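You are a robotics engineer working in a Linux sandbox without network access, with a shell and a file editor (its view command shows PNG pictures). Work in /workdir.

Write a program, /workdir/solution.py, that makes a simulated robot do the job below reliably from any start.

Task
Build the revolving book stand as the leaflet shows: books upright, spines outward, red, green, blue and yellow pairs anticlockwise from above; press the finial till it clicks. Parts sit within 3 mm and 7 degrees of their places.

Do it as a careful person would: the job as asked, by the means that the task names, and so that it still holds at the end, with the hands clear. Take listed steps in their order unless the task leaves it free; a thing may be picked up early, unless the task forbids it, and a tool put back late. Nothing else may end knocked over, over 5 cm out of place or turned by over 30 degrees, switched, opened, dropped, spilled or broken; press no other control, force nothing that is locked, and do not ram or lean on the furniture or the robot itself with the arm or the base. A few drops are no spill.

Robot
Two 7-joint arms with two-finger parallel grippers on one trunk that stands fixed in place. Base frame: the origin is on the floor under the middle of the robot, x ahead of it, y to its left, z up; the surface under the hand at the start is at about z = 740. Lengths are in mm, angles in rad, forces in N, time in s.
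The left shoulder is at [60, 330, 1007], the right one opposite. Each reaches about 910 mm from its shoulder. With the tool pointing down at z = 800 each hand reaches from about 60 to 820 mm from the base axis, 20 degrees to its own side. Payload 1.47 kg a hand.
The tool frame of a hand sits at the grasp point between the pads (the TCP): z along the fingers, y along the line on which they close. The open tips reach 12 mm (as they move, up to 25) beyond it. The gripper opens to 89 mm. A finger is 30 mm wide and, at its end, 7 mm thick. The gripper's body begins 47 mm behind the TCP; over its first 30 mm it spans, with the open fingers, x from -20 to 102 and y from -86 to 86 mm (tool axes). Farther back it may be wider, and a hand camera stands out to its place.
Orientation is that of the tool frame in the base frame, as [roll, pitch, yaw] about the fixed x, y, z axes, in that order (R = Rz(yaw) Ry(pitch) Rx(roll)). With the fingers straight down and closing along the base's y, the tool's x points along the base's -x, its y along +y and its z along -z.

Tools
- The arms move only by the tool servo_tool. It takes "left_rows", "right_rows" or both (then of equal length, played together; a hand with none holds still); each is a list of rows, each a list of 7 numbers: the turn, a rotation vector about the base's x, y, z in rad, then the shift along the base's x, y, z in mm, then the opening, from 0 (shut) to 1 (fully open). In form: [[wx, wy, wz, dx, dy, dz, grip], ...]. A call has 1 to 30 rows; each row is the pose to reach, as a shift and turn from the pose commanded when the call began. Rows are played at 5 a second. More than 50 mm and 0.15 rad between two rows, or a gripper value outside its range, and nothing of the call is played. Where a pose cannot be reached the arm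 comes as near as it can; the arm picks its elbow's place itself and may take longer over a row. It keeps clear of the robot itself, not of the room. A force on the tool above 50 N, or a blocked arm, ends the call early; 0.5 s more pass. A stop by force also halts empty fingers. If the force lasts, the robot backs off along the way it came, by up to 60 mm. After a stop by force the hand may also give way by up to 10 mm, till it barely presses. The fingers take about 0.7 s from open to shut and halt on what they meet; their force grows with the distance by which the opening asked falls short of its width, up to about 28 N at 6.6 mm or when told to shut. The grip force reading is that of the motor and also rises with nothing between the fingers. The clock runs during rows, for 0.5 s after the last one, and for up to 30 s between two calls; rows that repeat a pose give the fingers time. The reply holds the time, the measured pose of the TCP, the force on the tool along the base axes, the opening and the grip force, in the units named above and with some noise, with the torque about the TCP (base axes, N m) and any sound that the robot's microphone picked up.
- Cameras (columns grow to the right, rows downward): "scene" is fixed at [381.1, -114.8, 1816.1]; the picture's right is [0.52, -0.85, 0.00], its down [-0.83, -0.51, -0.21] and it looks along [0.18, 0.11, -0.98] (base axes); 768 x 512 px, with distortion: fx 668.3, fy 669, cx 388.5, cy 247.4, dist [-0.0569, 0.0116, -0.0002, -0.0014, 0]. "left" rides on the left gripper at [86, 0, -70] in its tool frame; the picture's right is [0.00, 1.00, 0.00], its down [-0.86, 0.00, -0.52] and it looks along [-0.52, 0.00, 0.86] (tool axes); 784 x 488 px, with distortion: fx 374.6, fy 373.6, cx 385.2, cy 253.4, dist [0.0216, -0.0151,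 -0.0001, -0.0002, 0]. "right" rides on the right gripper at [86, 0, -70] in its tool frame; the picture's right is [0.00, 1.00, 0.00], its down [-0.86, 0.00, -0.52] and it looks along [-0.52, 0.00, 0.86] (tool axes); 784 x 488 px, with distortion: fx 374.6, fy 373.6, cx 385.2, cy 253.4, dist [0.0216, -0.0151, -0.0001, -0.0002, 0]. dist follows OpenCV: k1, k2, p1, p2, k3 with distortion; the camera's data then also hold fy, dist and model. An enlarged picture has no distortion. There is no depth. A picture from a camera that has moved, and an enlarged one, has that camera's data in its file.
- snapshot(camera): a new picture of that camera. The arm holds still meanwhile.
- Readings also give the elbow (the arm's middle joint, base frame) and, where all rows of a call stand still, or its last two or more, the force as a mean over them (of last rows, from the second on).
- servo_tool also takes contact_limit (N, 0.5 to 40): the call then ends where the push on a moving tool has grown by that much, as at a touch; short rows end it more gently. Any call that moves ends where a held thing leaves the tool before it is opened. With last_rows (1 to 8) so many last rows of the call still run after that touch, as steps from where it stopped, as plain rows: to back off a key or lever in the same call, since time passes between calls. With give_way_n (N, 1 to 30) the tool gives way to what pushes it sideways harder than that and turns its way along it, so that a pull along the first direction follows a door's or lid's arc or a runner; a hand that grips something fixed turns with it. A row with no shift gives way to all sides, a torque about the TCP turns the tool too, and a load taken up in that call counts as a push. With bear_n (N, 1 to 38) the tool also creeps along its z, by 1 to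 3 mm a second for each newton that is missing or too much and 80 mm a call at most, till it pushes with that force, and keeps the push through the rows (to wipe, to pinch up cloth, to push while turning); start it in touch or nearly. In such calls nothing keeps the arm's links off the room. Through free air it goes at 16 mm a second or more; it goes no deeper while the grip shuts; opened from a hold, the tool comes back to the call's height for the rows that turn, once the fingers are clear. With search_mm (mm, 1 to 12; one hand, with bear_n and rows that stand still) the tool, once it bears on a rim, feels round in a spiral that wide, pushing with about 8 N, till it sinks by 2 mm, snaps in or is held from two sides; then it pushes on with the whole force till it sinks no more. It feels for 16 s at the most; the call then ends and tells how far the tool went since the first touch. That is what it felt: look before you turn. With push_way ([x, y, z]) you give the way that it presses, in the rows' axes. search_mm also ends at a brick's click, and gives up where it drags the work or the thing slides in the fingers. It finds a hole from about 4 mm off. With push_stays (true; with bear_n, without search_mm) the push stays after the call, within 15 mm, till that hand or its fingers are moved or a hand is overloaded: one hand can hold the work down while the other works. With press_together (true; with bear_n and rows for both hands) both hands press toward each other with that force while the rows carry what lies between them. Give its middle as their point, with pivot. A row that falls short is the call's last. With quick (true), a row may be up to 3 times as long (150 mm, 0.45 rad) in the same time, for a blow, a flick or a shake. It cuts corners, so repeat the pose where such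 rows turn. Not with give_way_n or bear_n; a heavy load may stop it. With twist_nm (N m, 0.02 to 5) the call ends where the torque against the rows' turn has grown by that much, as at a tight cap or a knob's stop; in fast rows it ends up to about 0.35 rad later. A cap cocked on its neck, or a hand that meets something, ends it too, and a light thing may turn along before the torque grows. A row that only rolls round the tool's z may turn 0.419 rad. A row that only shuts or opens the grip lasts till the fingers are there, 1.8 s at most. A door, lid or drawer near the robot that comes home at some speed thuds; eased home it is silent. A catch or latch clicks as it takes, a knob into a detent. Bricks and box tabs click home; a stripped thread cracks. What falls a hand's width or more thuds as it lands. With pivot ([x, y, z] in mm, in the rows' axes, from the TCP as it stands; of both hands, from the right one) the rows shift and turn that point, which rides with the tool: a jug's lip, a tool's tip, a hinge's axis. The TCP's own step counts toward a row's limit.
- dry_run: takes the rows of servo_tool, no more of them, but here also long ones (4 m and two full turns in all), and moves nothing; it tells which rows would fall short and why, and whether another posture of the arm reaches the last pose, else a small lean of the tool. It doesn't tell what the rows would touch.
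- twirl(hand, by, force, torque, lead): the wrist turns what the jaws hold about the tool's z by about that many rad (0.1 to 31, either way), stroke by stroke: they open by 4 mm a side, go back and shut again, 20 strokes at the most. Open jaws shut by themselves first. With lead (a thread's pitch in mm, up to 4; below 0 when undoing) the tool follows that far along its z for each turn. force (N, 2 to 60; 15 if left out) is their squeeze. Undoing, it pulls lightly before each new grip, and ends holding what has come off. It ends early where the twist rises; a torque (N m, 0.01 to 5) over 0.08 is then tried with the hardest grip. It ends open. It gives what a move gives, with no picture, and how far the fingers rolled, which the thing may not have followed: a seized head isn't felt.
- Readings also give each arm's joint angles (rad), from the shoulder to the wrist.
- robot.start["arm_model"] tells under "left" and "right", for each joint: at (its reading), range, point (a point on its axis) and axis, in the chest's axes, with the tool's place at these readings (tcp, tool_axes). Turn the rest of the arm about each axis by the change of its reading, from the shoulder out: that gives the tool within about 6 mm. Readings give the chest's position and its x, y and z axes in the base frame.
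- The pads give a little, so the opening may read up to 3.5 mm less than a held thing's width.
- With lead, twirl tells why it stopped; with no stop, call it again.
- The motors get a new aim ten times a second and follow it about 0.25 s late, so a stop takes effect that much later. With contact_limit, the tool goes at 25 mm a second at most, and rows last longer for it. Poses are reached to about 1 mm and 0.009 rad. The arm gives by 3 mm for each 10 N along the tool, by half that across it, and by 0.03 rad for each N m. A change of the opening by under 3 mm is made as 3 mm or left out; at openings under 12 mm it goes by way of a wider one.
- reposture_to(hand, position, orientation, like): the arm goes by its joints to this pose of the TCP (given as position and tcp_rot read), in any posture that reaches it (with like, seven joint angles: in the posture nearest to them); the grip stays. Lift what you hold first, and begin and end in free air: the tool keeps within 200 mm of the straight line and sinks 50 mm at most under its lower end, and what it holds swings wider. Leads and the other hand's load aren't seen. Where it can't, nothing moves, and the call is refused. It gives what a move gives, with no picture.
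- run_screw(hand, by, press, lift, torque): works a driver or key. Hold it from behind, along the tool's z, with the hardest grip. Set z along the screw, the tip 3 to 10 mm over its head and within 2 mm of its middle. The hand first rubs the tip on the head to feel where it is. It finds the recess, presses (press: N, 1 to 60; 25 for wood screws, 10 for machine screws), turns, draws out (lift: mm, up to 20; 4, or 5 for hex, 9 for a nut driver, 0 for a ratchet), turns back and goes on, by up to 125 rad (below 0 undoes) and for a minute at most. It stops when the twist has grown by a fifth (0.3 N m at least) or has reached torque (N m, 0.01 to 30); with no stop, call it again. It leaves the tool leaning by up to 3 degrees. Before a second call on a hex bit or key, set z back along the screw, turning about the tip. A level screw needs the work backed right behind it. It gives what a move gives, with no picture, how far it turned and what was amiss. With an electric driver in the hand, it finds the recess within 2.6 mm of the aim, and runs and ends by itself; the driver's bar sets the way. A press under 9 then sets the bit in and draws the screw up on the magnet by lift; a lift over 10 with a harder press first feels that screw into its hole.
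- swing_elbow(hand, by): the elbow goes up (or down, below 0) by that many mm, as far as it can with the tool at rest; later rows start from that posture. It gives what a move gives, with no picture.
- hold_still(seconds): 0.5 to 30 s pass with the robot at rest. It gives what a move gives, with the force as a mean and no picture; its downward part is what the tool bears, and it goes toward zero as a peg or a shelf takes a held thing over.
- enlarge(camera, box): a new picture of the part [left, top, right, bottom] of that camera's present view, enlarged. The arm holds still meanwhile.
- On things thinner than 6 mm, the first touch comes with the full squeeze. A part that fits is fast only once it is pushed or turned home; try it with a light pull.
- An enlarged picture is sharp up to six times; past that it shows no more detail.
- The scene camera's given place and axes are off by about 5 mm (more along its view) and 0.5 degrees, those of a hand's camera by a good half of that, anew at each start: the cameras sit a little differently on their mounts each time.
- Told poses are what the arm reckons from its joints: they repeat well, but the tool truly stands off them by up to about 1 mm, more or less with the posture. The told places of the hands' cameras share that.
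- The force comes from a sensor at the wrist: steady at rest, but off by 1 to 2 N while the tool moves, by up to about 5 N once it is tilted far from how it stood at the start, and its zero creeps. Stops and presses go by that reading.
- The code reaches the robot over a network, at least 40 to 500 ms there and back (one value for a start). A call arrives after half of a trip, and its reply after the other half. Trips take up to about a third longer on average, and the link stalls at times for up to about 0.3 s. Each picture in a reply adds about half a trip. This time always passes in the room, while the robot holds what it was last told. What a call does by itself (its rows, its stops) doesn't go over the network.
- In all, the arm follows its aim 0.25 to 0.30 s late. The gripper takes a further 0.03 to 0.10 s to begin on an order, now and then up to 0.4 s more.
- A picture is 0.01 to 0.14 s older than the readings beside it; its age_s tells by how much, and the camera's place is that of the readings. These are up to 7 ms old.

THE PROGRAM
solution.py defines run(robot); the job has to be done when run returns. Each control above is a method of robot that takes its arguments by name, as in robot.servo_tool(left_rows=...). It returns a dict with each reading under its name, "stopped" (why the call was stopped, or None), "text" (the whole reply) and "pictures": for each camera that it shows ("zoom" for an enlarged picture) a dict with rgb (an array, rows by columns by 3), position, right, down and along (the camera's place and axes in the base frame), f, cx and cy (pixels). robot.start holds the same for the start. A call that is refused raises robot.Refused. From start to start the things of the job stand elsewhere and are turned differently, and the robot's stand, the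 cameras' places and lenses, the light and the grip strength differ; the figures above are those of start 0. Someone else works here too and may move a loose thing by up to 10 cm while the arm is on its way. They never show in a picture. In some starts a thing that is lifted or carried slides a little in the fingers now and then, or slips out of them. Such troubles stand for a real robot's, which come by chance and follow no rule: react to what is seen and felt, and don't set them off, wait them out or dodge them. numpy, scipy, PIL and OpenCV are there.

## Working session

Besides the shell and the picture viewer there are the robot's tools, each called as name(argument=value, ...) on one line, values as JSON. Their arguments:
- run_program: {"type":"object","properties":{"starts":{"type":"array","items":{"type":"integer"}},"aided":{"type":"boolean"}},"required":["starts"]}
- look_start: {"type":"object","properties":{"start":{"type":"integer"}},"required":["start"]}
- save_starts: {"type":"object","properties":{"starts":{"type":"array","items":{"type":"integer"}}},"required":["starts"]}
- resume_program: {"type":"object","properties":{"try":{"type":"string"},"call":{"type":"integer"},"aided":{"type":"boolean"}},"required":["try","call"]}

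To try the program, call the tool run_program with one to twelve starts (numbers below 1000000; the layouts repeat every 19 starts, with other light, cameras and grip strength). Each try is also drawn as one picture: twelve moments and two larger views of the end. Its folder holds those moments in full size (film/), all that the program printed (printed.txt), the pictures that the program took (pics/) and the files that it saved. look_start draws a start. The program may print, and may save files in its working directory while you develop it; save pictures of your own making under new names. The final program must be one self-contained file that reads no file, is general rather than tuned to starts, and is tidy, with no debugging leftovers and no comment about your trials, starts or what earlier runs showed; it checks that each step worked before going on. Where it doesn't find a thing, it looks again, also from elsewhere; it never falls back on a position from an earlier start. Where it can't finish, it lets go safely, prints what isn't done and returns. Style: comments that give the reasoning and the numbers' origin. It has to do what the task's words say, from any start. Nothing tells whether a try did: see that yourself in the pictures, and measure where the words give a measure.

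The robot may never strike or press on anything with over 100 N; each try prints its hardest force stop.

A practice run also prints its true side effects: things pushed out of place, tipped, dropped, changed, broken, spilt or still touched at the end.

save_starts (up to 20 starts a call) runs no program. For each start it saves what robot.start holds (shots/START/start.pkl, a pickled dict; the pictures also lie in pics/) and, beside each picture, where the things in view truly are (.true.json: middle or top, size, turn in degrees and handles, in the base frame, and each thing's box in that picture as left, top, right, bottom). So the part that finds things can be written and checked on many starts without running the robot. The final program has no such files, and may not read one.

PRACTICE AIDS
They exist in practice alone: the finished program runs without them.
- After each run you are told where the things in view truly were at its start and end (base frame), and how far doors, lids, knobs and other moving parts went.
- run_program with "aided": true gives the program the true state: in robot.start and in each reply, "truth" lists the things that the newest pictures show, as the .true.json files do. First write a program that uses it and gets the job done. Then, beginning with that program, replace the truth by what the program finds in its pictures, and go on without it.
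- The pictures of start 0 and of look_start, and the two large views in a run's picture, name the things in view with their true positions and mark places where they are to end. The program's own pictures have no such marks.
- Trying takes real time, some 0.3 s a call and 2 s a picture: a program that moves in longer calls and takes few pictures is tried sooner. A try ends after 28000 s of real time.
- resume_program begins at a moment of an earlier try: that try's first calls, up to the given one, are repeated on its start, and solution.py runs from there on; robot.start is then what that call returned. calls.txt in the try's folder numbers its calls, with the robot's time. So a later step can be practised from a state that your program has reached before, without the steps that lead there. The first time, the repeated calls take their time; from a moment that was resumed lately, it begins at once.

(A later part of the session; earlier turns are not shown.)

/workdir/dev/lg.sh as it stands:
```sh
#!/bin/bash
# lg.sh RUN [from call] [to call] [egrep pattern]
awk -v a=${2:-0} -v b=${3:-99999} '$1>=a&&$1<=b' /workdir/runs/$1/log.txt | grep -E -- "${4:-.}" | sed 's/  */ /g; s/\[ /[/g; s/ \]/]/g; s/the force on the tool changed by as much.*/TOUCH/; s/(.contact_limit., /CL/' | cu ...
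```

```bash
cd /workdir && W=220 dev/lg.sh 041_start149 758 789 | head -90
```

```text
758 1100 fit#597 lower deck [202] s=0.90 [486.08 -39.54 765.68] yaw 4.73 lean [-0.23 -0.1] step [0.05 -0.48 -0.35] [0.02 -0.11 0.05]
758 1100 fit#598 book [202] s=0.89 [445.31 -82.75 780.35] yaw -175.64 lean [-0.53 -0.21] step [0.14 0.29 -0.09] [-0.09 0.31 -0.06]
758 1100 SEE_BOOK [-0.67 0.08 -0.09] yaw -0.38 lean [0.31 0.09]
758 1100 STEP checking red book 1
759 1101 . r ser 2 [-2.5 31.1 0.] -> [399.0, -54.4, 947.8] F [0.4, -0.7, -0.2] o 12.00 j357 [-0.44 -0.21 -2.36] 
760 1101 fit#599 lower deck [203] s=0.93 [486.1 -40.09 766.06] yaw 4.74 lean [-0.24 -0.01] step [-0.02 -0.47 0.38] [-0.09 -0. 0.]
760 1101 fit#600 book [203] s=0.86 [442.77 -51.04 780.77] yaw -175.39 lean [-0.38 -0.11] step [0.01 -0.1 -0.11] [-0.09 0.15 -0.15]
760 1101 SEE_BOOK [-0.77 -0.36 -0.11] yaw -0.12 lean [0.15 0.09]
760 1101 STEP checking partition 1
761 1106 . r ser 20 [-82.2 -429.5 93.4] -> [316.0, -484.5, 1040.9] F [0.5, -0.5, 0.2] o 12.00 j357 [-0.51 -0.35 -0.7] 
762 1108 . r ser 5 [-16.5 -85.9 18.7] -> [299.8, -570.3, 1060.9] F [0.3, -0.5, 0.1] o 12.00 j357 [-0.61 -0.34 -0.44] 
763 1109 . r swi 1 [0 0 0] -> [300.2, -569.8, 1060.4] F [0.6, -0.5, 0.0] o 12.00 j357 [-0.36 -0.18 -0.6] 
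764 1113 . l ser 17 [230.6 -619.8 -113.9] -> [530.8, -50.8, 945.1] F [0.9, -1.2, -0.6] o 26.00 j357 [0.57 -0.3 0.94] 
765 1114 . l swi 1 [0 0 0] -> [530.4, -51.6, 946.0] F [1.4, -0.2, -0.2] o 26.00 j357 [0.35 -0.18 0.87] 
766 1114 fit#601 lower deck [204] s=0.92 [484.08 -39.44 765.69] yaw 4.65 lean [0.06 0.] step [-1.71 0.8 -0.36] [0.01 0.3 -0.08]
766 1114 fit#602 partition [204] s=0.97 [529.6 -49.76 771.36] yaw -174.90 lean [-0.21 0.14] step [-0.32 0.36 -0.28] [0.16 0.26 0.45]
766 1114 fit#603 partition [204] s=0.30 [528.89 -48.62 771.67] yaw -175.02 lean [0.4 -3.85] step [0.06 -0.51 -0.02] [0.14 -0.03 0.33]
766 1114 fit#604 partition [204] s=0.36 [528.4 -50.66 772.14] yaw -175.04 lean [-0.75 3.9] step [1.12 1.05 0.41] [-0.06 0.49 0.31]
766 1114 STEP checking partition 2
767 1118 . l ser 13 [-36.6 55.6 0.1] -> [494.9, 5.0, 945.8] F [0.8, -0.4, -0.8] o 26.00 j357 [0.59 -0.19 -0.72] 
768 1118 fit#605 lower deck [205] s=0.72 [484.25 -40.1 766.57] yaw 4.39 lean [-0.06 -0.13] step [0.01 -0.77 0.88] [0.12 -0.13 -0.26]
768 1118 fit#606 partition [205] s=0.98 [495.6 4.87 772.61] yaw -85.40 lean [-0.73 -0.62] step [0.36 0.72 -0.07] [0.71 0.44 0.21]
768 1118 fit#607 partition [205] s=0.48 [493.06 4.87 772.62] yaw -85.52 lean [4.15 -0.64] step [0.47 -0.83 -0.14] [-0.15 0.83 0.07]
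768 1118 fit#608 partition [205] s=0.71 [496.13 5.18 772.59] yaw -85.57 lean [-4.23 -1.91] step [0.88 1.28 -0.22] [0.28 1.46 0.05]
768 1118 STEP checking partition 3
769 1123 . l ser 13 [-54.9 -35.6 0.1] -> [439.2, -30.4, 946.2] F [0.7, -0.5, -0.8] o 26.00 j357 [0.45 -0.11 0.91] 
770 1123 fit#609 lower deck [206] s=0.78 [484.28 -39.61 766.66] yaw 4.32 lean [0.07 0.06] step [0.18 0.64 0.09] [-0.18 0.14 -0.07]
770 1123 fit#610 partition [206] s=0.53 [439.32 -28.19 772.71] yaw -175.25 lean [0.13 -0.9] step [-0.02 -0.52 0.] [-0.96 0.02 0.43]
770 1123 fit#611 partition [206] s=0.90 [439.46 -29.48 772.54] yaw -175.38 lean [1.22 -3.81] step [-0.73 0.3 -0.16] [0.06 -0.86 0.3]
770 1123 fit#612 partition [206] s=0.36 [439.3 -31.01 772.78] yaw -175.77 lean [-0.21 3.77] step [0.2 1.46 -0.02] [-0.29 -0. -0.09]
771 1127 . l ser 14 [0.2 0.9 -66.8] CL4) -> [439.5, -28.8, 879.1] F [0.8, -0.7, -0.3] o 26.00 j357 [0.43 -0.15 0.94] 
772 1128 . l ser 1 [0. 0. 0.] -> [439.5, -28.7, 879.2] F [1.1, -0.8, -0.4] o 6.00 j357 [0.43 -0.15 0.94] 
773 1129 . l ser 1 [0. 0. 0.] -> [439.5, -28.7, 879.2] F [0.9, -0.8, -0.6] o 26.00 j357 [0.43 -0.15 0.94] 
774 1130 . l ser 3 [0. 0. 66.7] -> [438.5, -29.5, 946.4] F [0.7, -0.7, -0.8] o 26.00 j357 [0.44 -0.1 0.91] 
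775 1132 . l ser 2 [0.2 -0. -0.] -> [440.2, -29.2, 946.0] F [0.9, -0.6, -1.1] o 26.00 j357 [0.44 -0.1 0.91] 
776 1132 fit#613 lower deck [207] s=0.85 [484.27 -40.01 767.13] yaw 4.43 lean [0.09 0.33] step [-0.01 -0.18 0.46] [-0.27 0.04 0.11]
776 1132 fit#614 partition [207] s=0.52 [439.39 -29.81 773.12] yaw -175.14 lean [0.12 0.51] step [-0.07 -0.24 -0.01] [0.18 -0.05 0.43]
776 1132 fit#615 partition [207] s=0.93 [439.36 -29.56 772.96] yaw -175.22 lean [1.27 -2.75] step [-0.76 -0.69 -0.2] [0.85 -0.95 0.34]
776 1132 fit#616 partition [207] s=0.43 [439.39 -29.9 773.3] yaw -175.56 lean [-1.08 4.48] step [0.63 -0.49 0.17] [0.22 0.84 0.]
777 1136 . l ser 14 [-0.1 0. -66.3] CL4) -> [439.6, -28.9, 879.8] F [1.1, -0.9, -0.5] o 26.00 j357 [0.42 -0.14 0.93] 
778 1137 . l ser 1 [0. 0. 0.] -> [439.6, -29.1, 879.7] F [0.9, -0.8, -0.5] o 6.00 j357 [0.42 -0.14 0.93] 
779 1138 . l ser 1 [0. 0. 0.] -> [439.6, -29.1, 879.6] F [0.8, -0.7, -0.3] o 26.00 j357 [0.42 -0.14 0.93] 
780 1139 . l ser 3 [0. 0. 66.4] -> [439.0, -29.2, 946.8] F [1.0, -0.4, -0.2] o 26.00 j357 [0.43 -0.09 0.9] 
781 1140 . l ser 2 [0.1 -0.1 -0.1] -> [439.0, -29.1, 946.3] F [0.9, -0.5, -0.7] o 26.00 j357 [0.43 -0.09 0.9] 
782 1140 fit#617 lower deck [208] s=0.82 [484.66 -40.06 767.69] yaw 4.41 lean [0.04 0.48] step [0.36 0.05 0.57] [-0.15 -0.03 -0.02]
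782 1140 fit#618 partition [208] s=0.52 [439.77 -29.09 773.44] yaw -175.36 lean [1.46 -0.19] step [-1.13 -0.24 -0.22] [-0.78 -1.36 0.24]
782 1140 fit#619 partition [208] s=0.76 [439.87 -29.99 773.45] yaw -175.62 lean [1.7 -3.64] step [-1.15 0.57 -0.19] [-0.23 -1.33 -0.02]
782 1140 fit#620 partition [208] s=0.52 [439.9 -29.9 773.47] yaw -175.12 lean [1.06 5.18] step [-1.21 -0.81 -0.18] [0.59 -1.38 0.45]
783 1144 . l ser 14 [0.4 0.3 -65.9] CL4) -> [439.7, -28.7, 879.1] F [0.6, -0.6, -0.3] o 26.00 j357 [0.41 -0.14 0.93] 
784 1146 . l ser 1 [0. 0. 0.] -> [439.7, -28.7, 879.4] F [0.7, -0.5, -0.2] o 6.00 j357 [0.41 -0.14 0.93] 
785 1147 . l ser 1 [0. 0. 0.] -> [439.8, -28.7, 879.4] F [0.4, -0.6, -0.1] o 26.00 j357 [0.41 -0.14 0.93] 
785 1147 STEP checking partition 4
786 1148 . l ser 3 [0. 0. 65.9] -> [439.8, -29.6, 946.1] F [0.9, -0.5, -0.1] o 26.00 j357 [0.43 -0.09 0.9] 
787 1152 . l ser 13 [34.8 -55. -0.] -> [474.3, -84.2, 945.6] F [1.2, -0.6, -0.4] o 26.00 j357 [0.65 -0.29 -0.52] 
788 1153 . l swi 1 [0 0 0] -> [475.1, -84.1, 945.6] F [0.6, -0.7, -0.3] o 26.00 j357 [0.45 -0.19 -0.59] 
789 1153 fit#621 lower deck [209] s=0.71 [484.29 -40.26 767.64] yaw 4.60 lean [-0.15 0.42] step [-0.54 -0.2 -0.05] [0.04 -0.19 0.19]
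789 1153 fit#622 partition [209] s=0.90 [474.73 -85.09 774.02] yaw 94.26 lean [-0. 0.42] step [0.01 -0.5 0.06] [0.14 -0.02 -0.34]
789 1153 fit#623 partition [209] s=0.24 [475.56 -84.9 773.98] yaw 94.46 lean [-3.81 0.04] step [0.08 -1.17 -0.04] [0.33 -0.09 -0.17]
789 1153 fit#624 partition [209] s=0.43 [473.64 -85.11 773.97] yaw 94.23 lean [3.93 0.67] step [0.03 0.33 -0.02] [0.07 -0.08 -0.34]
789 1153 STEP the top deck
```

```bash
cd /workdir && W=220 dev/lg.sh 041_start156 796 865 | grep -v "fit#" | head -90
```

```text
796 1260 STEP the finial
797 1264 . l ser 9 [132.2 280.8 -30.2] -> [598.9, 157.5, 945.8] F [-0.4, -1.4, -0.4] o 31.20 j357 [-0.07 0.03 1.35] 
799 1266 . l ser 2 [38.3 -20.7 0.] -> [637.4, 135.8, 946.2] F [-0.4, -1.4, -1.0] o 31.20 j357 [-0.06 0.03 1.34] 
800 1268 . l ser 5 [-0.1 0.1 -137.6] -> [636.4, 136.5, 808.0] F [0.1, -1.2, -0.9] o 31.20 j357 [-0.05 0.04 1.33] 
801 1268 PICK finial [632.38 128.38 752.98] yaw 59.00 lean [30.7 58.17] up [-0.99 0. -0.13] bottom 740.00 grasp [640.38 141.69 770.91] yaw -121.00 lean [-8.25 -13.82] w 22.00 room 14.36 cost 0.00 set 0.00
802 1271 . l ser 5 [0. 0. 137.6] -> [636.9, 136.3, 946.2] F [0.2, -1.2, -1.1] o 31.20 j357 [-0.06 0.03 1.34] 
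803 1272 . l ser 4 [3.5 5.3 3.2] -> [640.5, 141.1, 950.1] F [0.3, -1.4, -0.7] o 31.20 j357 [0.01 0.27 1.18] 
804 1277 . l ser 20 [-0. 0.1 -98.4] CL5) -> [640.8, 141.9, 850.2] F [0.4, -1.1, -1.1] o 31.20 j357 [0.01 0.29 1.12] 
805 1280 . l ser 10 [-0. 0. -49.2] CL5) -> [640.5, 141.2, 801.5] F [0.3, -1.2, -0.7] o 31.20 j357 [0.01 0.3 1.09] 
806 1282 . l ser 7 [-0. 0. -30.8] CL5) -> [640.7, 141.8, 770.4] F [0.0, -1.3, -0.8] o 31.20 j357 [0.02 0.31 1.07] 
807 1283 . l ser 1 [0. 0. 0.] -> [640.7, 141.8, 770.8] F [0.1, -1.3, -0.4] o 22.00 j357 [0.02 0.31 1.07] 
809 1285 . l ser 2 [0. 0. 4.] -> [640.6, 141.8, 774.8] F [0.8, -1.5, -1.2] o 22.00 j357 [0.02 0.31 1.08] 
810 1286 . l ser 2 [0. 0. 8.] -> [640.7, 141.7, 783.0] F [0.6, -1.2, -1.3] o 22.00 j357 [0.02 0.3 1.08] 
811 1287 . l ser 3 [0. 0. 16.] -> [640.6, 141.5, 798.9] F [-0.4, -1.1, -1.7] o 22.00 j357 [0.01 0.3 1.09] 
812 1287 DRY 10 [-0.5 -2. -1.8 -175.4 -245.9 118.5 0.] every row is in reach
813 1289 . l ser 5 [0. 0. 153.2] -> [640.4, 141.7, 952.7] F [0.3, -1.4, -1.1] o 22.00 j357 [0. 0.27 1.18] 
814 1294 . l ser 20 [-159.4 -223.5 8.] -> [480.4, -81.4, 960.0] F [0.3, -1.5, -1.2] o 22.00 j357 [-0.41 -1.06 0.57] 
815 1296 . l ser 3 [-16. -22.4 0.8] -> [465.4, -104.3, 961.5] F [0.7, -2.1, -1.4] o 22.00 j357 [-0.33 -1.15 0.57] 
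816 1297 . l swi 1 [0 0 0] -> [465.3, -104.3, 961.2] F [0.8, -1.6, -1.2] o 22.00 j357 [-0.19 -1.2 0.54] 
817 1298 . l ser 2 [-0. 0. -33.6] -> [465.1, -105.0, 926.9] F [0.8, -2.0, -1.5] o 22.00 j357 [-0.17 -1.17 0.46] 
818 1298 SEE_LOAD finial n 25 moved [-0.03 0.17 0.04] [-0.03 0.04 -0.16]
820 1300 . l ser 2 [0.1 -0.7 -15.4] -> [465.0, -104.9, 911.7] F [0.4, -1.8, -1.8] o 22.00 j357 [-0.16 -1.16 0.44] 
820 1300 SETTLE [-0.21 -0.31 -0.35] yaw -0.11 lean [0.18 0.07]
821 1302 . l ser 4 [0. 0. -5.1] CL5) -> [465.2, -104.5, 907.2] F [0.9, -1.5, -0.3] o 22.00 j357 [-0.16 -1.15 0.43] 
822 1304 . l ser 7 [0. 0. -8.7] CL5) -> [465.8, -104.1, 902.8] F [2.5, -0.3, -0.3] o 22.00 j357 [-0.16 -1.15 0.42] {'stopped': "stopped in row 7 (left hand): TOUCH
822 1304 LOWER finial None [466.56 -124.21 889.27] 889.00
823 1305 . l ser 1 [0. 0. 0.] -> [465.2, -104.8, 902.7] F [0.6, -1.8, -1.1] o 49.50 j357 [-0.16 -1.15 0.42] 
824 1307 . l ser 3 [0. 0. 78.] -> [465.2, -105.2, 980.6] F [0.5, -1.9, -1.1] o 49.50 j357 [-0.16 -1.22 0.57] 
825 1308 . l swi 1 [0 0 0] -> [465.2, -105.2, 980.4] F [0.3, -2.1, -1.4] o 49.50 j357 [-0.16 -1.22 0.57] 
826 1311 . l ser 13 [0.8 -19.3 -14.8] -> [465.9, -120.7, 968.8] F [-0.2, -1.6, -0.3] o 49.50 j357 [-0.77 -2.39 2.79] 
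827 1312 . l swi 1 [0 0 0] -> [465.6, -120.6, 968.5] F [-0.4, -1.4, -0.7] o 49.50 j357 [-0.77 -2.39 2.79] 
828 1313 . l ser 4 [0.1 -3.6 -2.8] CL8) -> [466.0, -119.3, 968.6] F [-0.1, -1.3, -0.5] o 49.50 j357 [-0.79 -2.36 2.81] 
829 1314 . l swi 1 [0 0 0] -> [466.0, -119.1, 968.6] F [-0.2, -1.4, -0.8] o 49.50 j357 [-0.79 -2.37 2.79] 
829 1314 PRINT the finial, attempt 1: the left arm fell short of its aim
830 1315 . l swi 1 [0 0 0] -> [466.0, -119.2, 968.6] F [-0.1, -1.4, -0.8] o 49.50 j357 [-0.79 -2.37 2.79] 
831 1317 . l ser 20 [10.6 24.6 -5.7] -> [464.4, -116.3, 967.9] F [-0.4, -1.7, -0.7] o 88.40 j357 [-0.9 -2.22 2.62] 
832 1318 . l ser 11 [5.4 12.3 -2.9] -> [464.8, -112.5, 966.8] F [-0.4, -1.5, -1.1] o 88.40 j357 [-1.28 -1.78 2.17] 
833 1319 . l swi 1 [0 0 0] -> [465.1, -112.1, 967.2] F [0.3, -1.6, -0.8] o 88.40 j357 [-1.28 -1.79 2.17] 
834 1320 . l ser 20 [12.7 22.3 -5.] CL8) -> [464.2, -110.6, 967.2] F [0.1, -1.4, -0.7] o 88.40 j357 [-1.37 -1.7 2.12] 
835 1321 . l ser 8 [4.5 7.8 -1.8] CL8) -> [464.4, -109.5, 966.5] F [0.3, -1.3, -0.8] o 88.40 j357 [-1.35 -1.67 2.09] 
836 1322 . l swi 1 [0 0 0] -> [464.5, -109.1, 966.5] F [0.1, -1.2, -0.9] o 88.40 j357 [-1.35 -1.67 2.09] 
838 1324 . l swi 1 [0 0 0] -> [464.5, -109.1, 966.6] F [0.1, -1.3, -0.8] o 88.40 j357 [-1.35 -1.67 2.09] 
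839 1325 . l ser 20 [21. -13. -3.5] -> [463.6, -108.6, 966.9] F [0.3, -1.3, -0.4] o 88.40 j357 [-1.34 -1.67 2.07] 
840 1326 . l ser 18 [17.9 -11.1 -3.] -> [463.0, -108.1, 967.7] F [0.2, -1.0, -0.7] o 88.40 j357 [-1.34 -1.66 2.04] 
841 1327 . l swi 1 [0 0 0] -> [463.0, -108.1, 967.6] F [0.0, -1.1, -0.8] o 88.40 j357 [-1.34 -1.66 2.04] 
842 1328 . l ser 20 [22.4 -14.1 -4.3] CL8) -> [462.4, -107.5, 967.8] F [0.1, -1.8, -0.8] o 88.40 j357 [-1.33 -1.67 2.02] 
843 1329 . l ser 17 [17.9 -11.4 -3.4] CL8) -> [462.1, -107.4, 967.4] F [0.0, -1.4, -1.0] o 88.40 j357 [-1.33 -1.67 1.98] 
844 1330 . l swi 1 [0 0 0] -> [462.2, -107.2, 967.4] F [0.2, -1.6, -1.4] o 88.40 j357 [-1.33 -1.67 1.98] 
846 1331 . l swi 1 [0 0 0] -> [462.2, -107.2, 967.4] F [0.2, -1.3, -1.2] o 88.40 j357 [-1.33 -1.67 1.98] 
847 1332 . l ser 4 [-9.4 -49.4 -7.4] -> [462.2, -107.2, 967.4] F [0.5, -1.2, -1.3] o 88.40 j357 [-1.33 -1.67 1.98] 
848 1334 . l swi 1 [0 0 0] -> [462.2, -107.2, 967.4] F [0.5, -1.3, -1.4] o 88.40 j357 [-1.33 -1.67 1.98] 
849 1334 . l ser 4 [-9.5 -49.6 -7.4] CL8) -> [462.2, -107.2, 967.4] F [0.3, -1.4, -1.2] o 88.40 j357 [-1.33 -1.67 1.98] 
850 1336 . l swi 1 [0 0 0] -> [462.2, -107.2, 967.4] F [0.2, -1.4, -0.9] o 88.40 j357 [-1.33 -1.67 1.98] 
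852 1337 . l swi 1 [0 0 0] -> [462.2, -107.2, 967.4] F [0.3, -1.2, -1.4] o 88.40 j357 [-1.33 -1.67 1.98] 
853 1338 . l ser 14 [-34.4 -0.2 -7.4] -> [461.1, -105.8, 967.4] F [0.4, -1.5, -0.6] o 88.40 j357 [-1.3 -1.7 1.95] 
854 1339 . l swi 1 [0 0 0] -> [461.0, -105.9, 967.3] F [0.4, -1.3, -0.9] o 88.40 j357 [-1.3 -1.7 1.95] 
855 1340 . l ser 14 [-33.3 -1.6 -7.4] CL8) -> [460.0, -105.2, 967.7] F [0.3, -1.4, -0.7] o 88.40 j357 [-1.29 -1.7 1.94] 
856 1341 . l swi 1 [0 0 0] -> [460.0, -105.1, 967.7] F [0.3, -1.4, -0.6] o 88.40 j357 [-1.28 -1.73 1.91] 
857 1341 RESTOCK missing [] 3 finial [467. -124. 886.] -0
858 1346 . l ser 2 [0. 0. 2.] -> [460.5, -104.1, 969.6] F [0.1, -1.2, -0.8] o 88.40 j357 [-1.28 -1.72 1.92] 
859 1347 . l swi 1 [0 0 0] -> [460.5, -104.1, 969.6] F [0.2, -1.1, -0.6] o 88.40 j357 [-1.28 -1.72 1.92] 
860 1349 . l ser 8 [6.3 -19.5 -3.7] -> [459.5, -105.2, 968.8] F [0.1, -0.8, -0.8] o 49.50 j357 [-1.29 -1.74 2.01] 
861 1350 . l swi 1 [0 0 0] -> [459.5, -105.2, 968.7] F [-0.1, -1.1, -0.9] o 49.50 j357 [-1.29 -1.74 2.01] 
862 1351 . l ser 8 [6.9 -19.4 -2.8] CL8) -> [459.5, -105.0, 968.7] F [-0.2, -1.7, -1.3] o 49.50 j357 [-1.3 -1.74 2.04] 
863 1352 . l swi 1 [0 0 0] -> [459.3, -105.0, 968.7] F [0.0, -1.4, -1.1] o 49.50 j357 [-1.3 -1.74 2.04] 
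863 1352 PRINT the finial, attempt 2: the left arm fell short of its aim
864 1353 . l swi 1 [0 0 0] -> [459.4, -105.0, 968.7] F [0.2, -1.3, -1.1] o 49.50 j357 [-1.3 -1.74 2.04] 
865 1354 . l ser 20 [-13.9 37.6 -8.7] -> [458.5, -104.6, 969.8] F [0.1, -1.2, -0.8] o 88.40 j357 [-1.3 -1.74 2.02] 
```

```bash
cd /workdir && export OMP_NUM_THREADS=1 OPENBLAS_NUM_THREADS=1 && sed -n 1,60p dev/ov.py && python3 dev/ov.py 041_start149 3 640 610 611 615 602 606 622 && grep -n "SLOT_AT\|SLOT_DEPTH\|^PARTITION\|^PLATE\|TOP_SEAT\|POST_TIPS" src/12_shapes.py
```

```text
"""ov.py RUN cols size fit[:viewpos]...  (or vN for a plain view) -> dev/a.png"""
from off import *
D=Dump(sys.argv[1]); out=[];lab=[]; size=int(sys.argv[3])
for a in sys.argv[4:]:
    if a[0]=='v': v=D.view(int(a[1:])); out.append(cv2.resize(v.rgb,None,fx=size/488,fy=size/488,interpolation=cv2.INTER_AREA)); lab.append(a); continue
    f=D.fits[int(a.split(':')[0])]; vs=f['views'] if ':' not in a else [f['views'][int(a.split(':')[1])]]
    for i in vs: out.append(crop(D.view(i),SH[f['shape']],Pose(*f['pose']),size)); lab.append('%s v%d %.2f'%(a,i,f['support']))
mont(out,'/workdir/dev/a.png',int(sys.argv[2]),1,lab)
7:PLATE, STOREY, TOP_PLATE, BOSS = 15.0, 80.0, 8.0, 14.0
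8:HOLE_AT, SLOT_AT, SLOT_DEPTH, PIN_DEPTH = 65.0, (44.0, -13.5), 9.0, 8.0
10:TOP_SEAT = DECK_SEAT + PLATE + STOREY
11:POST_TIPS = TOP_SEAT + 10
12:FINIAL_SEAT = TOP_SEAT + TOP_PLATE + BOSS + 1
126:PARTITION_BOX = ((-25.85, -2.5, 0.1), (25.85, 2.5, 88.9))
127:PARTITION = Shape("partition", "pale", [box_edges(PARTITION_BOX, 5)], [PARTITION_BOX])
```

View /workdir/dev/a.png

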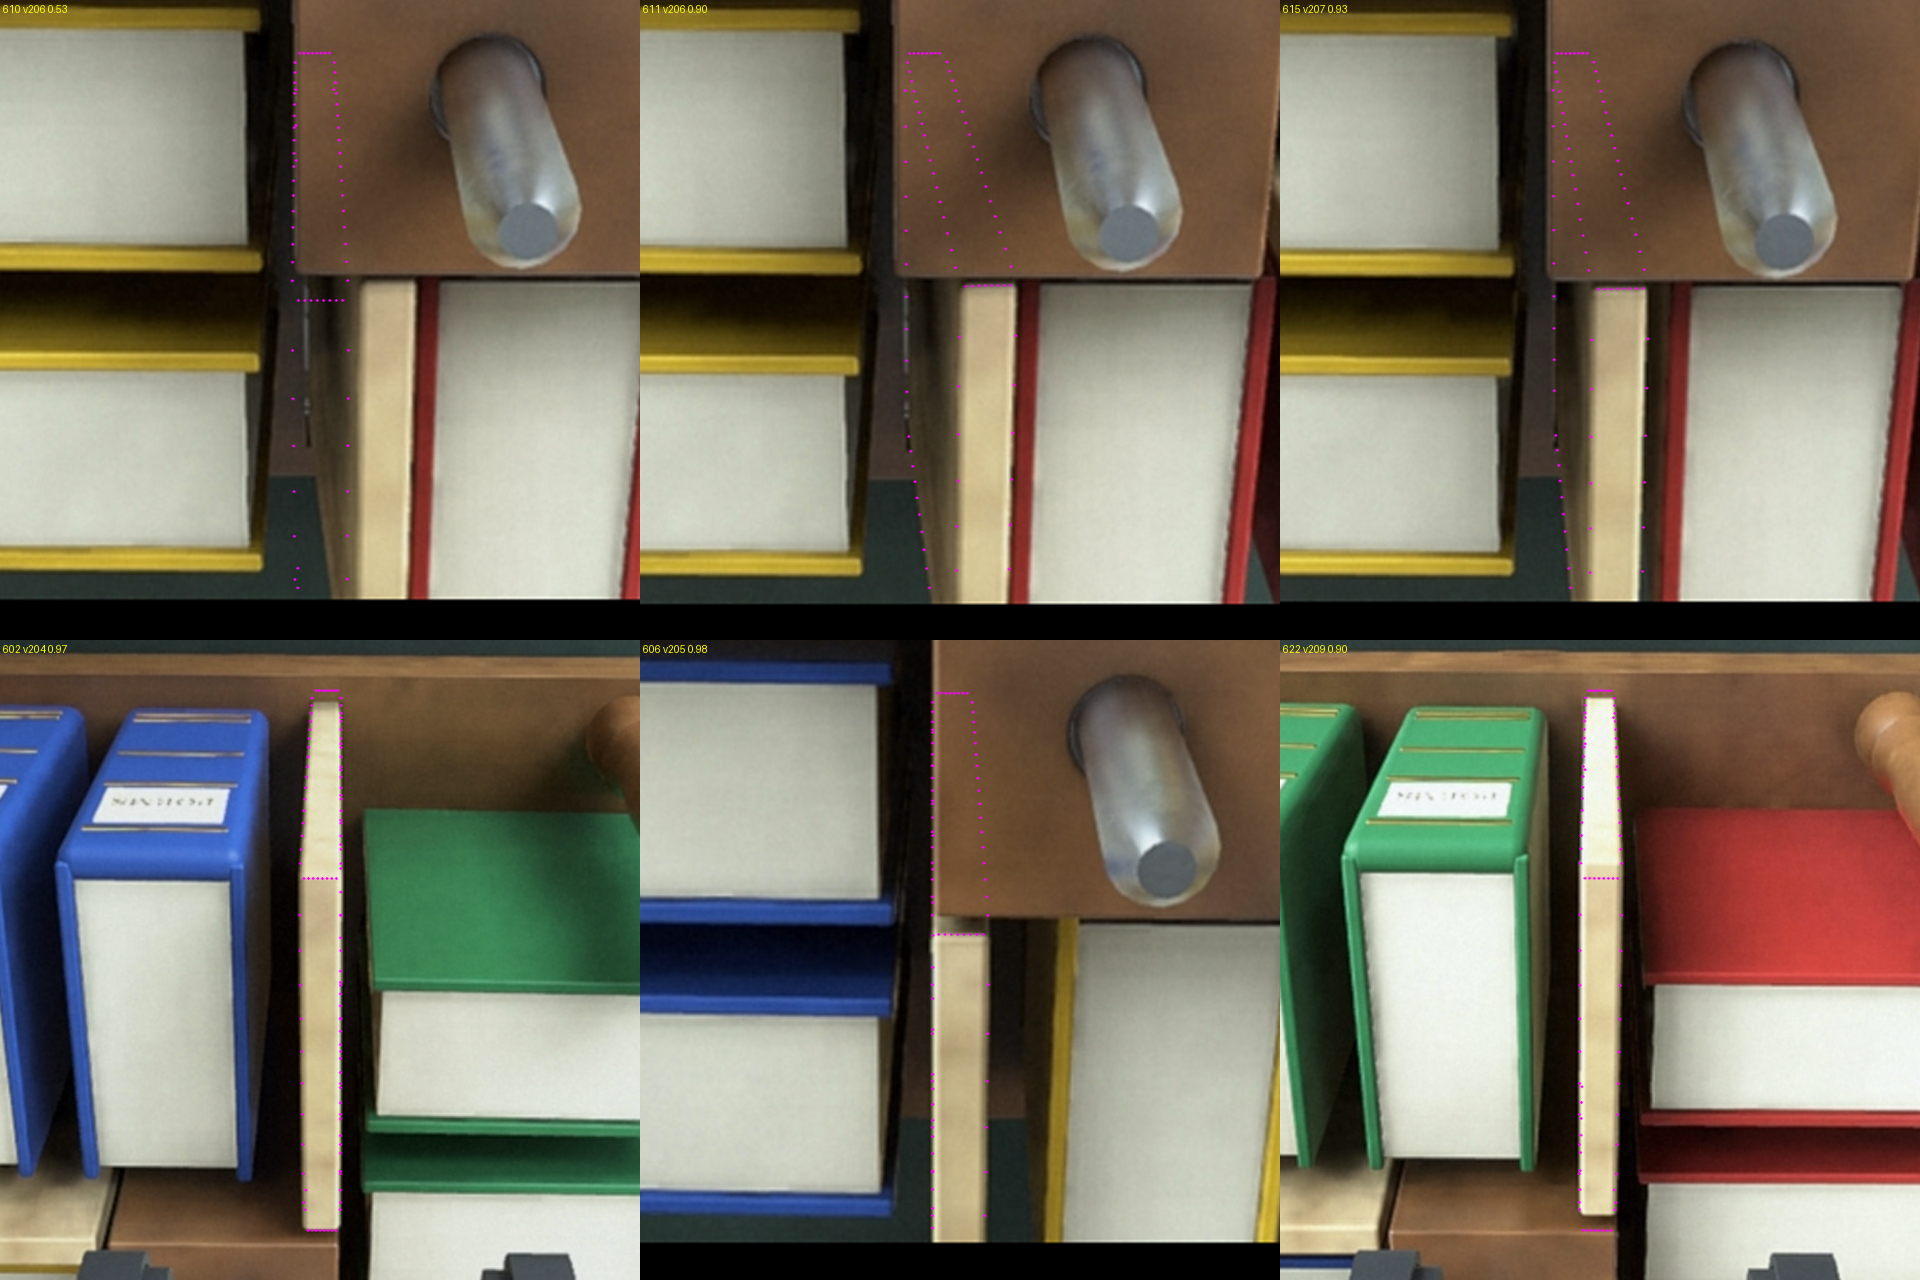

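```bash
cd /workdir && W=200 dev/lg.sh 041_start156 985 1030 | grep -v "fit#" | head -50; sed -n 1,80p dev/harness.py; cat dev/arm.py | head -70
```

```text
985 1482 . l ser 5 [-32.9 -15.7 -11.] CL8) -> [441.6, -88.6, 970.0] F [0.3, -1.0, -1.4] o 88.40 j357 [-0.98 -2.14 1.29] 
986 1483 . l swi 1 [0 0 0] -> [441.5, -88.7, 969.8] F [0.3, -1.4, -1.5] o 88.40 j357 [-0.98 -2.15 1.27] 
987 1483 RESTOCK missing [] 3 finial [467. -124. 886.] -0
988 1488 . l swi 1 [0 0 0] -> [441.6, -88.5, 970.0] F [0.2, -1.4, -1.4] o 88.40 j357 [-0.98 -2.15 1.27] 
989 1490 . l ser 13 [24.8 -35.8 -4.] -> [443.0, -89.8, 969.1] F [0.1, -1.2, -1.0] o 49.50 j357 [-0.99 -2.17 1.4] 
990 1491 . l swi 1 [0 0 0] -> [442.8, -90.1, 969.4] F [0.0, -1.4, -1.0] o 49.50 j357 [-0.99 -2.17 1.4] 
991 1492 . l ser 12 [23.4 -34.6 -3.1] CL8) -> [443.5, -90.9, 969.7] F [0.1, -1.4, -1.5] o 49.50 j357 [-1.01 -2.17 1.47] 
992 1493 . l swi 1 [0 0 0] -> [443.5, -90.8, 969.6] F [0.2, -1.6, -1.5] o 49.50 j357 [-1.01 -2.17 1.47] 
992 1493 PRINT the finial, attempt 6: the left arm fell short of its aim
993 1494 . l swi 1 [0 0 0] -> [443.6, -90.8, 969.6] F [0.0, -1.3, -1.6] o 49.50 j357 [-1.01 -2.17 1.47] 
994 1495 . l ser 20 [18.6 31.3 -8.8] -> [444.0, -89.0, 970.9] F [0.3, -1.1, -1.2] o 88.40 j357 [-1.03 -2.15 1.37] 
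995 1497 . l ser 3 [1.9 3.2 -0.9] -> [446.7, -85.0, 971.7] F [0.2, -1.3, -1.5] o 88.40 j357 [-1. -2.12 1.12] 
996 1498 . l swi 1 [0 0 0] -> [446.7, -85.0, 971.8] F [0.2, -1.1, -1.4] o 88.40 j357 [-1. -2.12 1.12] 
997 1499 . l ser 20 [17.3 28.6 -11.7] CL8) -> [444.9, -85.2, 969.4] F [0.3, -1.5, -1.5] o 88.40 j357 [-0.97 -2.15 1.1] 
998 1500 . l ser 1 [-0. -0. 0.] CL8) -> [444.9, -85.2, 969.7] F [0.5, -1.4, -1.5] o 88.40 j357 [-0.97 -2.15 1.1] 
999 1501 . l swi 1 [0 0 0] -> [444.9, -85.1, 969.7] F [0.3, -1.4, -1.4] o 88.40 j357 [-0.97 -2.15 1.1] 
1001 1502 . l swi 1 [0 0 0] -> [444.9, -85.2, 969.7] F [0.5, -1.4, -1.5] o 88.40 j357 [-0.97 -2.15 1.1] 
1002 1504 . l ser 20 [22.5 -16.4 -6.5] -> [444.3, -83.2, 969.3] F [0.0, -1.2, -1.2] o 88.40 j357 [-0.94 -2.17 0.99] 
1003 1505 . l ser 11 [11.3 -8.2 -3.2] -> [444.8, -82.9, 970.7] F [0.1, -1.1, -1.1] o 88.40 j357 [-0.91 -2.2 0.87] 
1004 1506 . l swi 1 [0 0 0] -> [444.9, -82.8, 970.8] F [0.3, -1.4, -1.3] o 88.40 j357 [-0.91 -2.2 0.87] 
1005 1507 . l ser 20 [23.4 -18.6 -7.4] CL8) -> [446.1, -81.8, 972.0] F [0.1, -1.5, -1.2] o 88.40 j357 [-0.84 -2.22 0.87] 
1006 1508 . l ser 10 [10.5 -8.3 -3.3] CL8) -> [446.0, -81.3, 971.7] F [0.6, -0.9, -1.3] o 88.40 j357 [-0.84 -2.22 0.79] 
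1007 1509 . l swi 1 [0 0 0] -> [446.1, -81.2, 972.2] F [0.4, -1.2, -0.9] o 88.40 j357 [-0.84 -2.22 0.79] 
1009 1511 . l swi 1 [0 0 0] -> [446.1, -81.2, 972.2] F [0.5, -1.0, -0.8] o 88.40 j357 [-0.84 -2.22 0.79] 
1010 1512 . l ser 8 [-20.5 -45.2 -11.7] -> [441.2, -89.6, 970.8] F [0.4, -1.2, -1.0] o 88.40 j357 [-0.88 -2.23 1.01] 
1011 1513 . l swi 1 [0 0 0] -> [441.2, -89.5, 970.7] F [0.3, -0.9, -1.4] o 88.40 j357 [-0.89 -2.23 0.99] 
1012 1514 . l ser 7 [-15.7 -36.9 -10.8] CL8) -> [439.7, -92.4, 970.0] F [0.3, -1.4, -1.1] o 88.40 j357 [-0.9 -2.24 1.05] 
1013 1515 . l swi 1 [0 0 0] -> [439.7, -92.4, 970.1] F [0.0, -1.1, -1.0] o 88.40 j357 [-0.94 -2.21 1.03] 
1015 1517 . l swi 1 [0 0 0] -> [439.8, -92.1, 969.8] F [0.2, -1.4, -0.9] o 88.40 j357 [-0.94 -2.21 1.03] 
1016 1519 . l ser 8 [-32.6 18.1 -10.] -> [407.0, -73.8, 960.2] F [0.0, -0.7, -1.3] o 88.40 j357 [-0.62 -2.65 0.22] 
1017 1520 . l swi 1 [0 0 0] -> [407.0, -73.7, 960.0] F [0.3, -1.0, -1.5] o 88.40 j357 [-0.62 -2.65 0.22] 
1018 1520 RESTOCK missing [] 3 finial [467. -124. 885.] -0
1019 1525 . l ser 2 [0. 0. 6.] -> [406.7, -73.6, 966.2] F [-0.2, -0.8, -1.2] o 88.40 j357 [-0.62 -2.65 0.23] 
1020 1528 . l ser 6 [-151.6 176.5 40.9] -> [255.8, 103.3, 1006.8] F [-0.2, -0.6, -1.3] o 88.40 j357 [-2.01 -2.89 0.13] 
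1021 1529 . l swi 1 [0 0 0] -> [255.7, 102.8, 1006.9] F [0.3, -0.9, -1.4] o 88.40 j357 [-2.13 -2.98 0.24] 
1022 1534 . l rep 1 [0 0 0] -> [254.7, 102.7, 1006.9] F [-0.2, -0.8, -1.3] o 88.40 j357 [-0.28 -0.18 -2.52] 
1023 1539 . l ser 20 [211.4 -226.6 -41.] -> [467.0, -124.6, 965.9] F [-0.3, -0.8, -1.0] o 49.50 j357 [-0.29 0.14 -0.08] 
1024 1540 . l ser 1 [-0. 0. 0.] -> [466.7, -124.4, 966.1] F [-0.3, -0.9, -1.0] o 49.50 j357 [-0.29 0.14 -0.08] 
1025 1540 SEE_FINIAL 1.00
1026 1541 . l ser 1 [0. 0. 0.] -> [466.7, -124.4, 966.0] F [-0.4, -1.0, -1.1] o 0.00 j357 [-0.29 0.14 -0.08] 
1027 1543 . l ser 4 [0. 0. -18.] CL4) -> [467.0, -124.5, 947.9] F [-0.3, -0.6, -1.6] o 0.00 j357 [-0.28 0.14 -0.08] 
1028 1546 . l ser 11 [0. 0. -14.] CL4) -> [466.8, -124.4, 941.5] F [-0.1, -0.7, -0.4] o 0.00 j357 [-0.28 0.14 -0.08] {'stopped': "stopped in row 9 (left hand): TOUCH
1029 1547 . l ser 3 [0. 0. -2.] -> [466.9, -124.5, 941.5] F [-0.5, -0.1, 2.2] o 0.00 j357 [-0.28 0.14 -0.08] 
1030 1548 . l ser 3 [-0. 0.1 -2.] -> [466.9, -124.5, 941.4] F [-0.8, 0.3, 4.9] o 0.00 j357 [-0.28 0.14 -0.08] 
import pickle as _pk, time as _time, os as _os, traceback as _tb
np.set_printoptions(precision=2,suppress=True,linewidth=200)
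_PLAN=[]; _RNG=[]; _JOB=[]; _LOG=[]; _VIEWS=[]; _CROPS=[]; _N=[0]; _T=[0.0]; _TRUTH=[None]; _FITS=[]
def log(*a):
    _LOG.append('%d %.0f '%(_N[0],_T[0])+' '.join(('%.2f'%x if isinstance(x,float) else str(x)) for x in a))
    open('log.txt','a').write(_LOG[-1]+'\n')
def ps(p): return '%s yaw %.2f lean %s'%(p.p,np.degrees(p.yaw),np.degrees(np.arcsin(np.clip(p.R[:2,2],-1,1))))
class _Spy:
    def __init__(s,r): s.r=r; s.start=r.start; s.Refused=r.Refused
    def __getattr__(s,n):
        f=getattr(s.r,n)
        def g(**k):
            _N[0]+=1
            try:
                r=f(**k)
            except Exception as e: log('REFUSED',n,e); raise
            _T[0]=r.get('clock',_T[0])
            if r.get('truth'): _TRUTH[0]=r['truth']
            if n in('servo_tool','reposture_to','swing_elbow'):
                side=k.get('hand') or ('left' if 'left_rows' in k else 'right'); rows=k.get(side+'_rows',[[0]*7])
                opt={a:b for a,b in k.items() if a in('contact_limit','bear_n','search_mm','give_way_n')}
                ex={a:b for a,b in r.items() if not(a.startswith(('left','right','chest')) or a in('clock','text','pictures','truth')) and b}
                log('  .',side[0],n[:3],len(rows),np.round(rows[-1][3:6],1),*opt.items(),'->',r[side+'_position'],'F',r[side+'_ft_force'],'o',r[side+'_opening'],'j357',np.array(r[side+'_joint angles'])[[2,4,6]],ex or '')
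            if n=='dry_run': log('DRY',len(list(k.values())[0]),np.round(list(k.values())[0][-1],1),r['text'][:150])
            return r
        return g
_vi=View.__init__
def _vinit(s,pic,hand):
    _vi(s,pic,hand); s.n=len(_VIEWS)
    _VIEWS.append(dict(side=hand.side,call=_N[0],jpg=cv2.imencode('.jpg',np.ascontiguousarray(pic['rgb'],np.uint8),[1,98,cv2.IMWRITE_JPEG_SAMPLING_FACTOR,cv2.IMWRITE_JPEG_SAMPLING_FACTOR_444])[1],pic={k:v for k,v in pic.items() if k!='rgb'},tool=(hand.pose.p,hand.pose.R),opening=hand.opening,truth=_TRUTH[0],load=hand.thing and (hand.thing.shape.name,hand.thing.pose.p,hand.thing.pose.R)))
View.__init__=_vinit
_bf=best_fit
def best_fit(shape,guess,views,spread,about=(0,0,0),screens=()):
    f=_bf(shape,guess,views,spread,about,screens)
    log('fit#%d'%len(_FITS),shape.name,[getattr(v,'n',-1) for v in views],'s=%.2f'%f.support,ps(f.pose),'step',f.step[:3],np.degrees(f.step[3:]))
    _FITS.append(dict(shape=shape.name,guess=(guess.p,guess.R),pose=(f.pose.p,f.pose.R),views=[getattr(v,'n',-1) for v in views],spread=spread,about=about,support=f.support,screens=[(t.shape.name,t.pose.p,t.pose.R) for t in screens]))
    return f
_print=print
def print(*a): log('PRINT',*a); _print(' '.join(map(str,a))[:70] if str(a[0]).startswith('Not done') else ' '.join(map(str,a)))
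def _dump(hands):
    _pk.dump(dict(views=_VIEWS,fits=_FITS,mount={h.side:(h.mount.p,h.mount.R) for h in hands},balance={h.side:h.balance for h in hands}),open('dump.pkl','wb'))
import pickle,numpy as np,sys
from scipy.spatial.transform import Rotation as Ro
from scipy.optimize import least_squares
np.set_printoptions(precision=2,suppress=True,linewidth=170)
S=pickle.load(open('/workdir/shots/0/start.pkl','rb')); M=S['arm_model']['left']
J=[{k:M[k][i] for k in('at','range','point','axis')} for i in range(7)]
def fk(q):
    R=np.eye(3);p=np.zeros(3)
    for j,a in zip(J,q):
        r=Ro.from_rotvec(np.array(j['axis'])/np.linalg.norm(j['axis'])*(a-j['at'])).as_matrix(); pt=np.array(j['point'])
        p=p+R@(pt-r@pt); R=R@r
    return R@np.array(M['tcp'])+p+[0,0,1007],R@np.array(M['tool_axes']).T
def ik(p,z=(0,0,-1),q0=(0,1.5,1)):
    f=lambda x:fk([0,x[0],0,x[1],0,x[2],0])
    r=least_squares(lambda x:np.r_[(f(x)[0]-p)[[0,2]],200*(f(x)[1][:,2]-z)],q0); return r.x,r.cost
if __name__=='__main__':
    print([j['range'] for j in J])
    for z in (780,850,945,1020,1070):
        print(z,*['x%d %s'%(x,ik(np.array([x,330,z]))[0]) for x in (260,350,450,550,650)])
```

```bash
cd /workdir && python3 dev/arm.py | head -3; cat dev/drive.py; cat dev/x_resync.py | head -40; grep -l "fell short" runs/0[234]*/printed.txt; grep -c " rep 1" runs/04*/log.txt runs/038*/log.txt | grep -v ":2$"; grep -h REFUSED runs/0[34]*/log.txt | cut -d' ' -f3- | cut -c1-150 | sort | uniq -c | sort -rn | head
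```

```text
[[-3.05433, 3.05433], [-2.02458, 2.05949], [-3.05433, 3.05433], [-0.05236, 3.15905], [-3.05433, 3.05433], [-1.65806, 3.10669], [-3.05433, 3.05433]]
780 x260 [-0.59  3.19  0.54] x350 [-0.18  2.89  0.43] x450 [0.11 2.54 0.49] x550 [0.36 2.16 0.61] x650 [0.63 1.72 0.79]
850 x260 [-0.93  3.09  0.98] x350 [-0.44  2.83  0.75] x450 [-0.08  2.5   0.72] x550 [0.22 2.13 0.79] x650 [0.52 1.68 0.94]
import re as _re, io as _io, zlib as _zl
_SH={s.name:s for s in (FOOT,RING,LOWER_DECK,TOP_DECK,PARTITION,POST,FINIAL,BOOK,LEAFLET,*TRAYS)}
class _P(_pk.Pickler):
    def persistent_id(s,o):
        if isinstance(o,Shape): return o.name
        if isinstance(o,_Spy): return 'robot'
def _vget(s):
    d=dict(s.__dict__); d.pop('smooth'); d.pop('masks',None); d['rgb']=cv2.imencode('.jpg',s.rgb,[1,95])[1]; return d
def _vset(s,d):
    s.__dict__.update(d); s.rgb=cv2.imdecode(d['rgb'],1); s.smooth=cv2.GaussianBlur(s.rgb.astype(np.float32),(0,0),0.9); s.masks={}
View.__getstate__=_vget; View.__setstate__=_vset
import sys as _sys, types as _ty
_m=_ty.ModuleType('_ck'); _sys.modules['_ck']=_m
for _c in (Job,Hand,View,Pose,Thing,Grasp,Table): _c.__module__='_ck'; setattr(_m,_c.__name__,_c)
def _wrap(cls,name,show):
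    f=getattr(cls,name)
    def g(s,*a,**k):
        r=f(s,*a,**k); log(name.upper(),*show(s,r,*a)); return r
    setattr(cls,name,g)
_wrap(Bench,'restock',lambda s,r,*a:['missing',[(k.name,c) for k,c in s.missing() if k in a[2]],len(s.table.fixtures),'; '.join('%s %s %.0f%s'%(t,t.pose.p.round(),np.degrees(t.pose.yaw),'' if t.stands else ' up %s'%t.pose.R[2]) for t in s.loose[::-1] if t.shape in a[2])])
_pick=Bench.pick
def _pick2(s,h,t):
    g=s.trying
    log('PICK',t,ps(t.pose),'up',t.pose.R[2],'bottom',float(t.bottom),*(['grasp',ps(g),'w',float(g.width),'room',float(h.room(s.obstacles(t),g,g.opening)),'cost',float(g.cost),'set',float(g.set_tilt)] if g else []))
    return _pick(s,h,t)
Bench.pick=_pick2
_wrap(Job,'see_finial',lambda s,r,*a:[float(r)])
_wrap(Bench,'calibrate_on',lambda s,r,h,d:[h.mount.p,np.degrees(turn_vector(h.mount.R))])
_sl=Bench.see_load
def _sl2(s,h):
    was=h.held
    try: _sl(s,h)
    finally: log('SEE_LOAD',h.thing,'n',len(h.trace.edges),'moved',h.held.p-was.p,np.degrees(turn_vector(h.held.R@was.R.T)))
Bench.see_load=_sl2
_wrap(Hand,'lower',lambda s,r,*a:[s.thing,r,s.thing.pose.p,float(a[0])])
_wrap(Hand,'settle',lambda s,r,*a:[ps(a[0].inverse()@s.thing.pose)])
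_wrap(Job,'see_book',lambda s,r,*a:[ps(r)])
_att=Job.attempt
def _attempt(s,name,hand,step):
    if name==_STOP: raise SystemExit
    if _re.search(_SKIP,name): return True
    log('STEP',name)
    tr=s.__dict__.pop('troubles')
    b=_io.BytesIO(); _P(b).dump((s,name,_N[0])); open('ck_%d.pkl'%_N[0],'wb').write(b.getvalue())
    s.troubles=tr
    return _att(s,name,hand,step)
Job.attempt=_attempt
def run(robot):
    robot=_Spy(robot)
    if _CK:
        class U(_pk.Unpickler):
            def persistent_load(s,i): return robot if i=='robot' else _SH[i]
        import base64
        job,first,_N[0]=U(_io.BytesIO(base64.b64decode(_CK))).load()
        job.troubles=Trouble,robot.Refused,ValueError,IndexError,cv2.error
    else: job,first=Job(robot),None
    try:
        steps=list(job.steps()); k=[n for n,_,_ in steps].index(first) if first else 0
        if hasattr(job,'work'): job.work(steps[k:])
        else:
            for st in steps[k:]: job.attempt(*st)
    except SystemExit: pass
    except Trouble as t: print(t)
    except Exception: print(_tb.format_exc()[-700:])
    _dump([job.left,job.right])
_cal=calibrate
def calibrate(*a):
    r=_cal(*a); log('MISFIT',r[1]); return r
Grasp.by_touch=0.0; Grasp.askew=False
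_w=Job.work
def _w2(s,steps):
    for h in (s.left,s.right):
        h.thing=None; h.read(s.robot.start); h.aim=h.pose; h.asked_opening=h.opening
    _pre(s)
    return _w(s,steps)
Job.work=_w2
def _pre(s):
    f=s.loose_ones(FINIAL)[0]; s.left.rise(); s.loose.remove(f); s.look_round(s.left,np.array([535.,-19,750]))
runs/020_start52/printed.txt
runs/023_start75/printed.txt
runs/023_start76/printed.txt
runs/031_start118/printed.txt
runs/040_start137/printed.txt
runs/041_start156/printed.txt
runs/040_start137/log.txt:5
runs/040_start138/log.txt:4
runs/040_start139/log.txt:3
runs/040_start140/log.txt:4
runs/040_start142/log.txt:4
runs/040_start144/log.txt:4
runs/040_start147/log.txt:4
runs/040_start152/log.txt:3
runs/041_start149/log.txt:4
runs/041_start153/log.txt:3
runs/041_start155/log.txt:3
runs/041_start156/log.txt:3
runs/038_start125/log.txt:4
runs/038_start128/log.txt:4
runs/038_start129/log.txt:5
runs/038_start131/log.txt:3
runs/038_start133/log.txt:4
runs/038_start134/log.txt:3
runs/038_start135/log.txt:4
```

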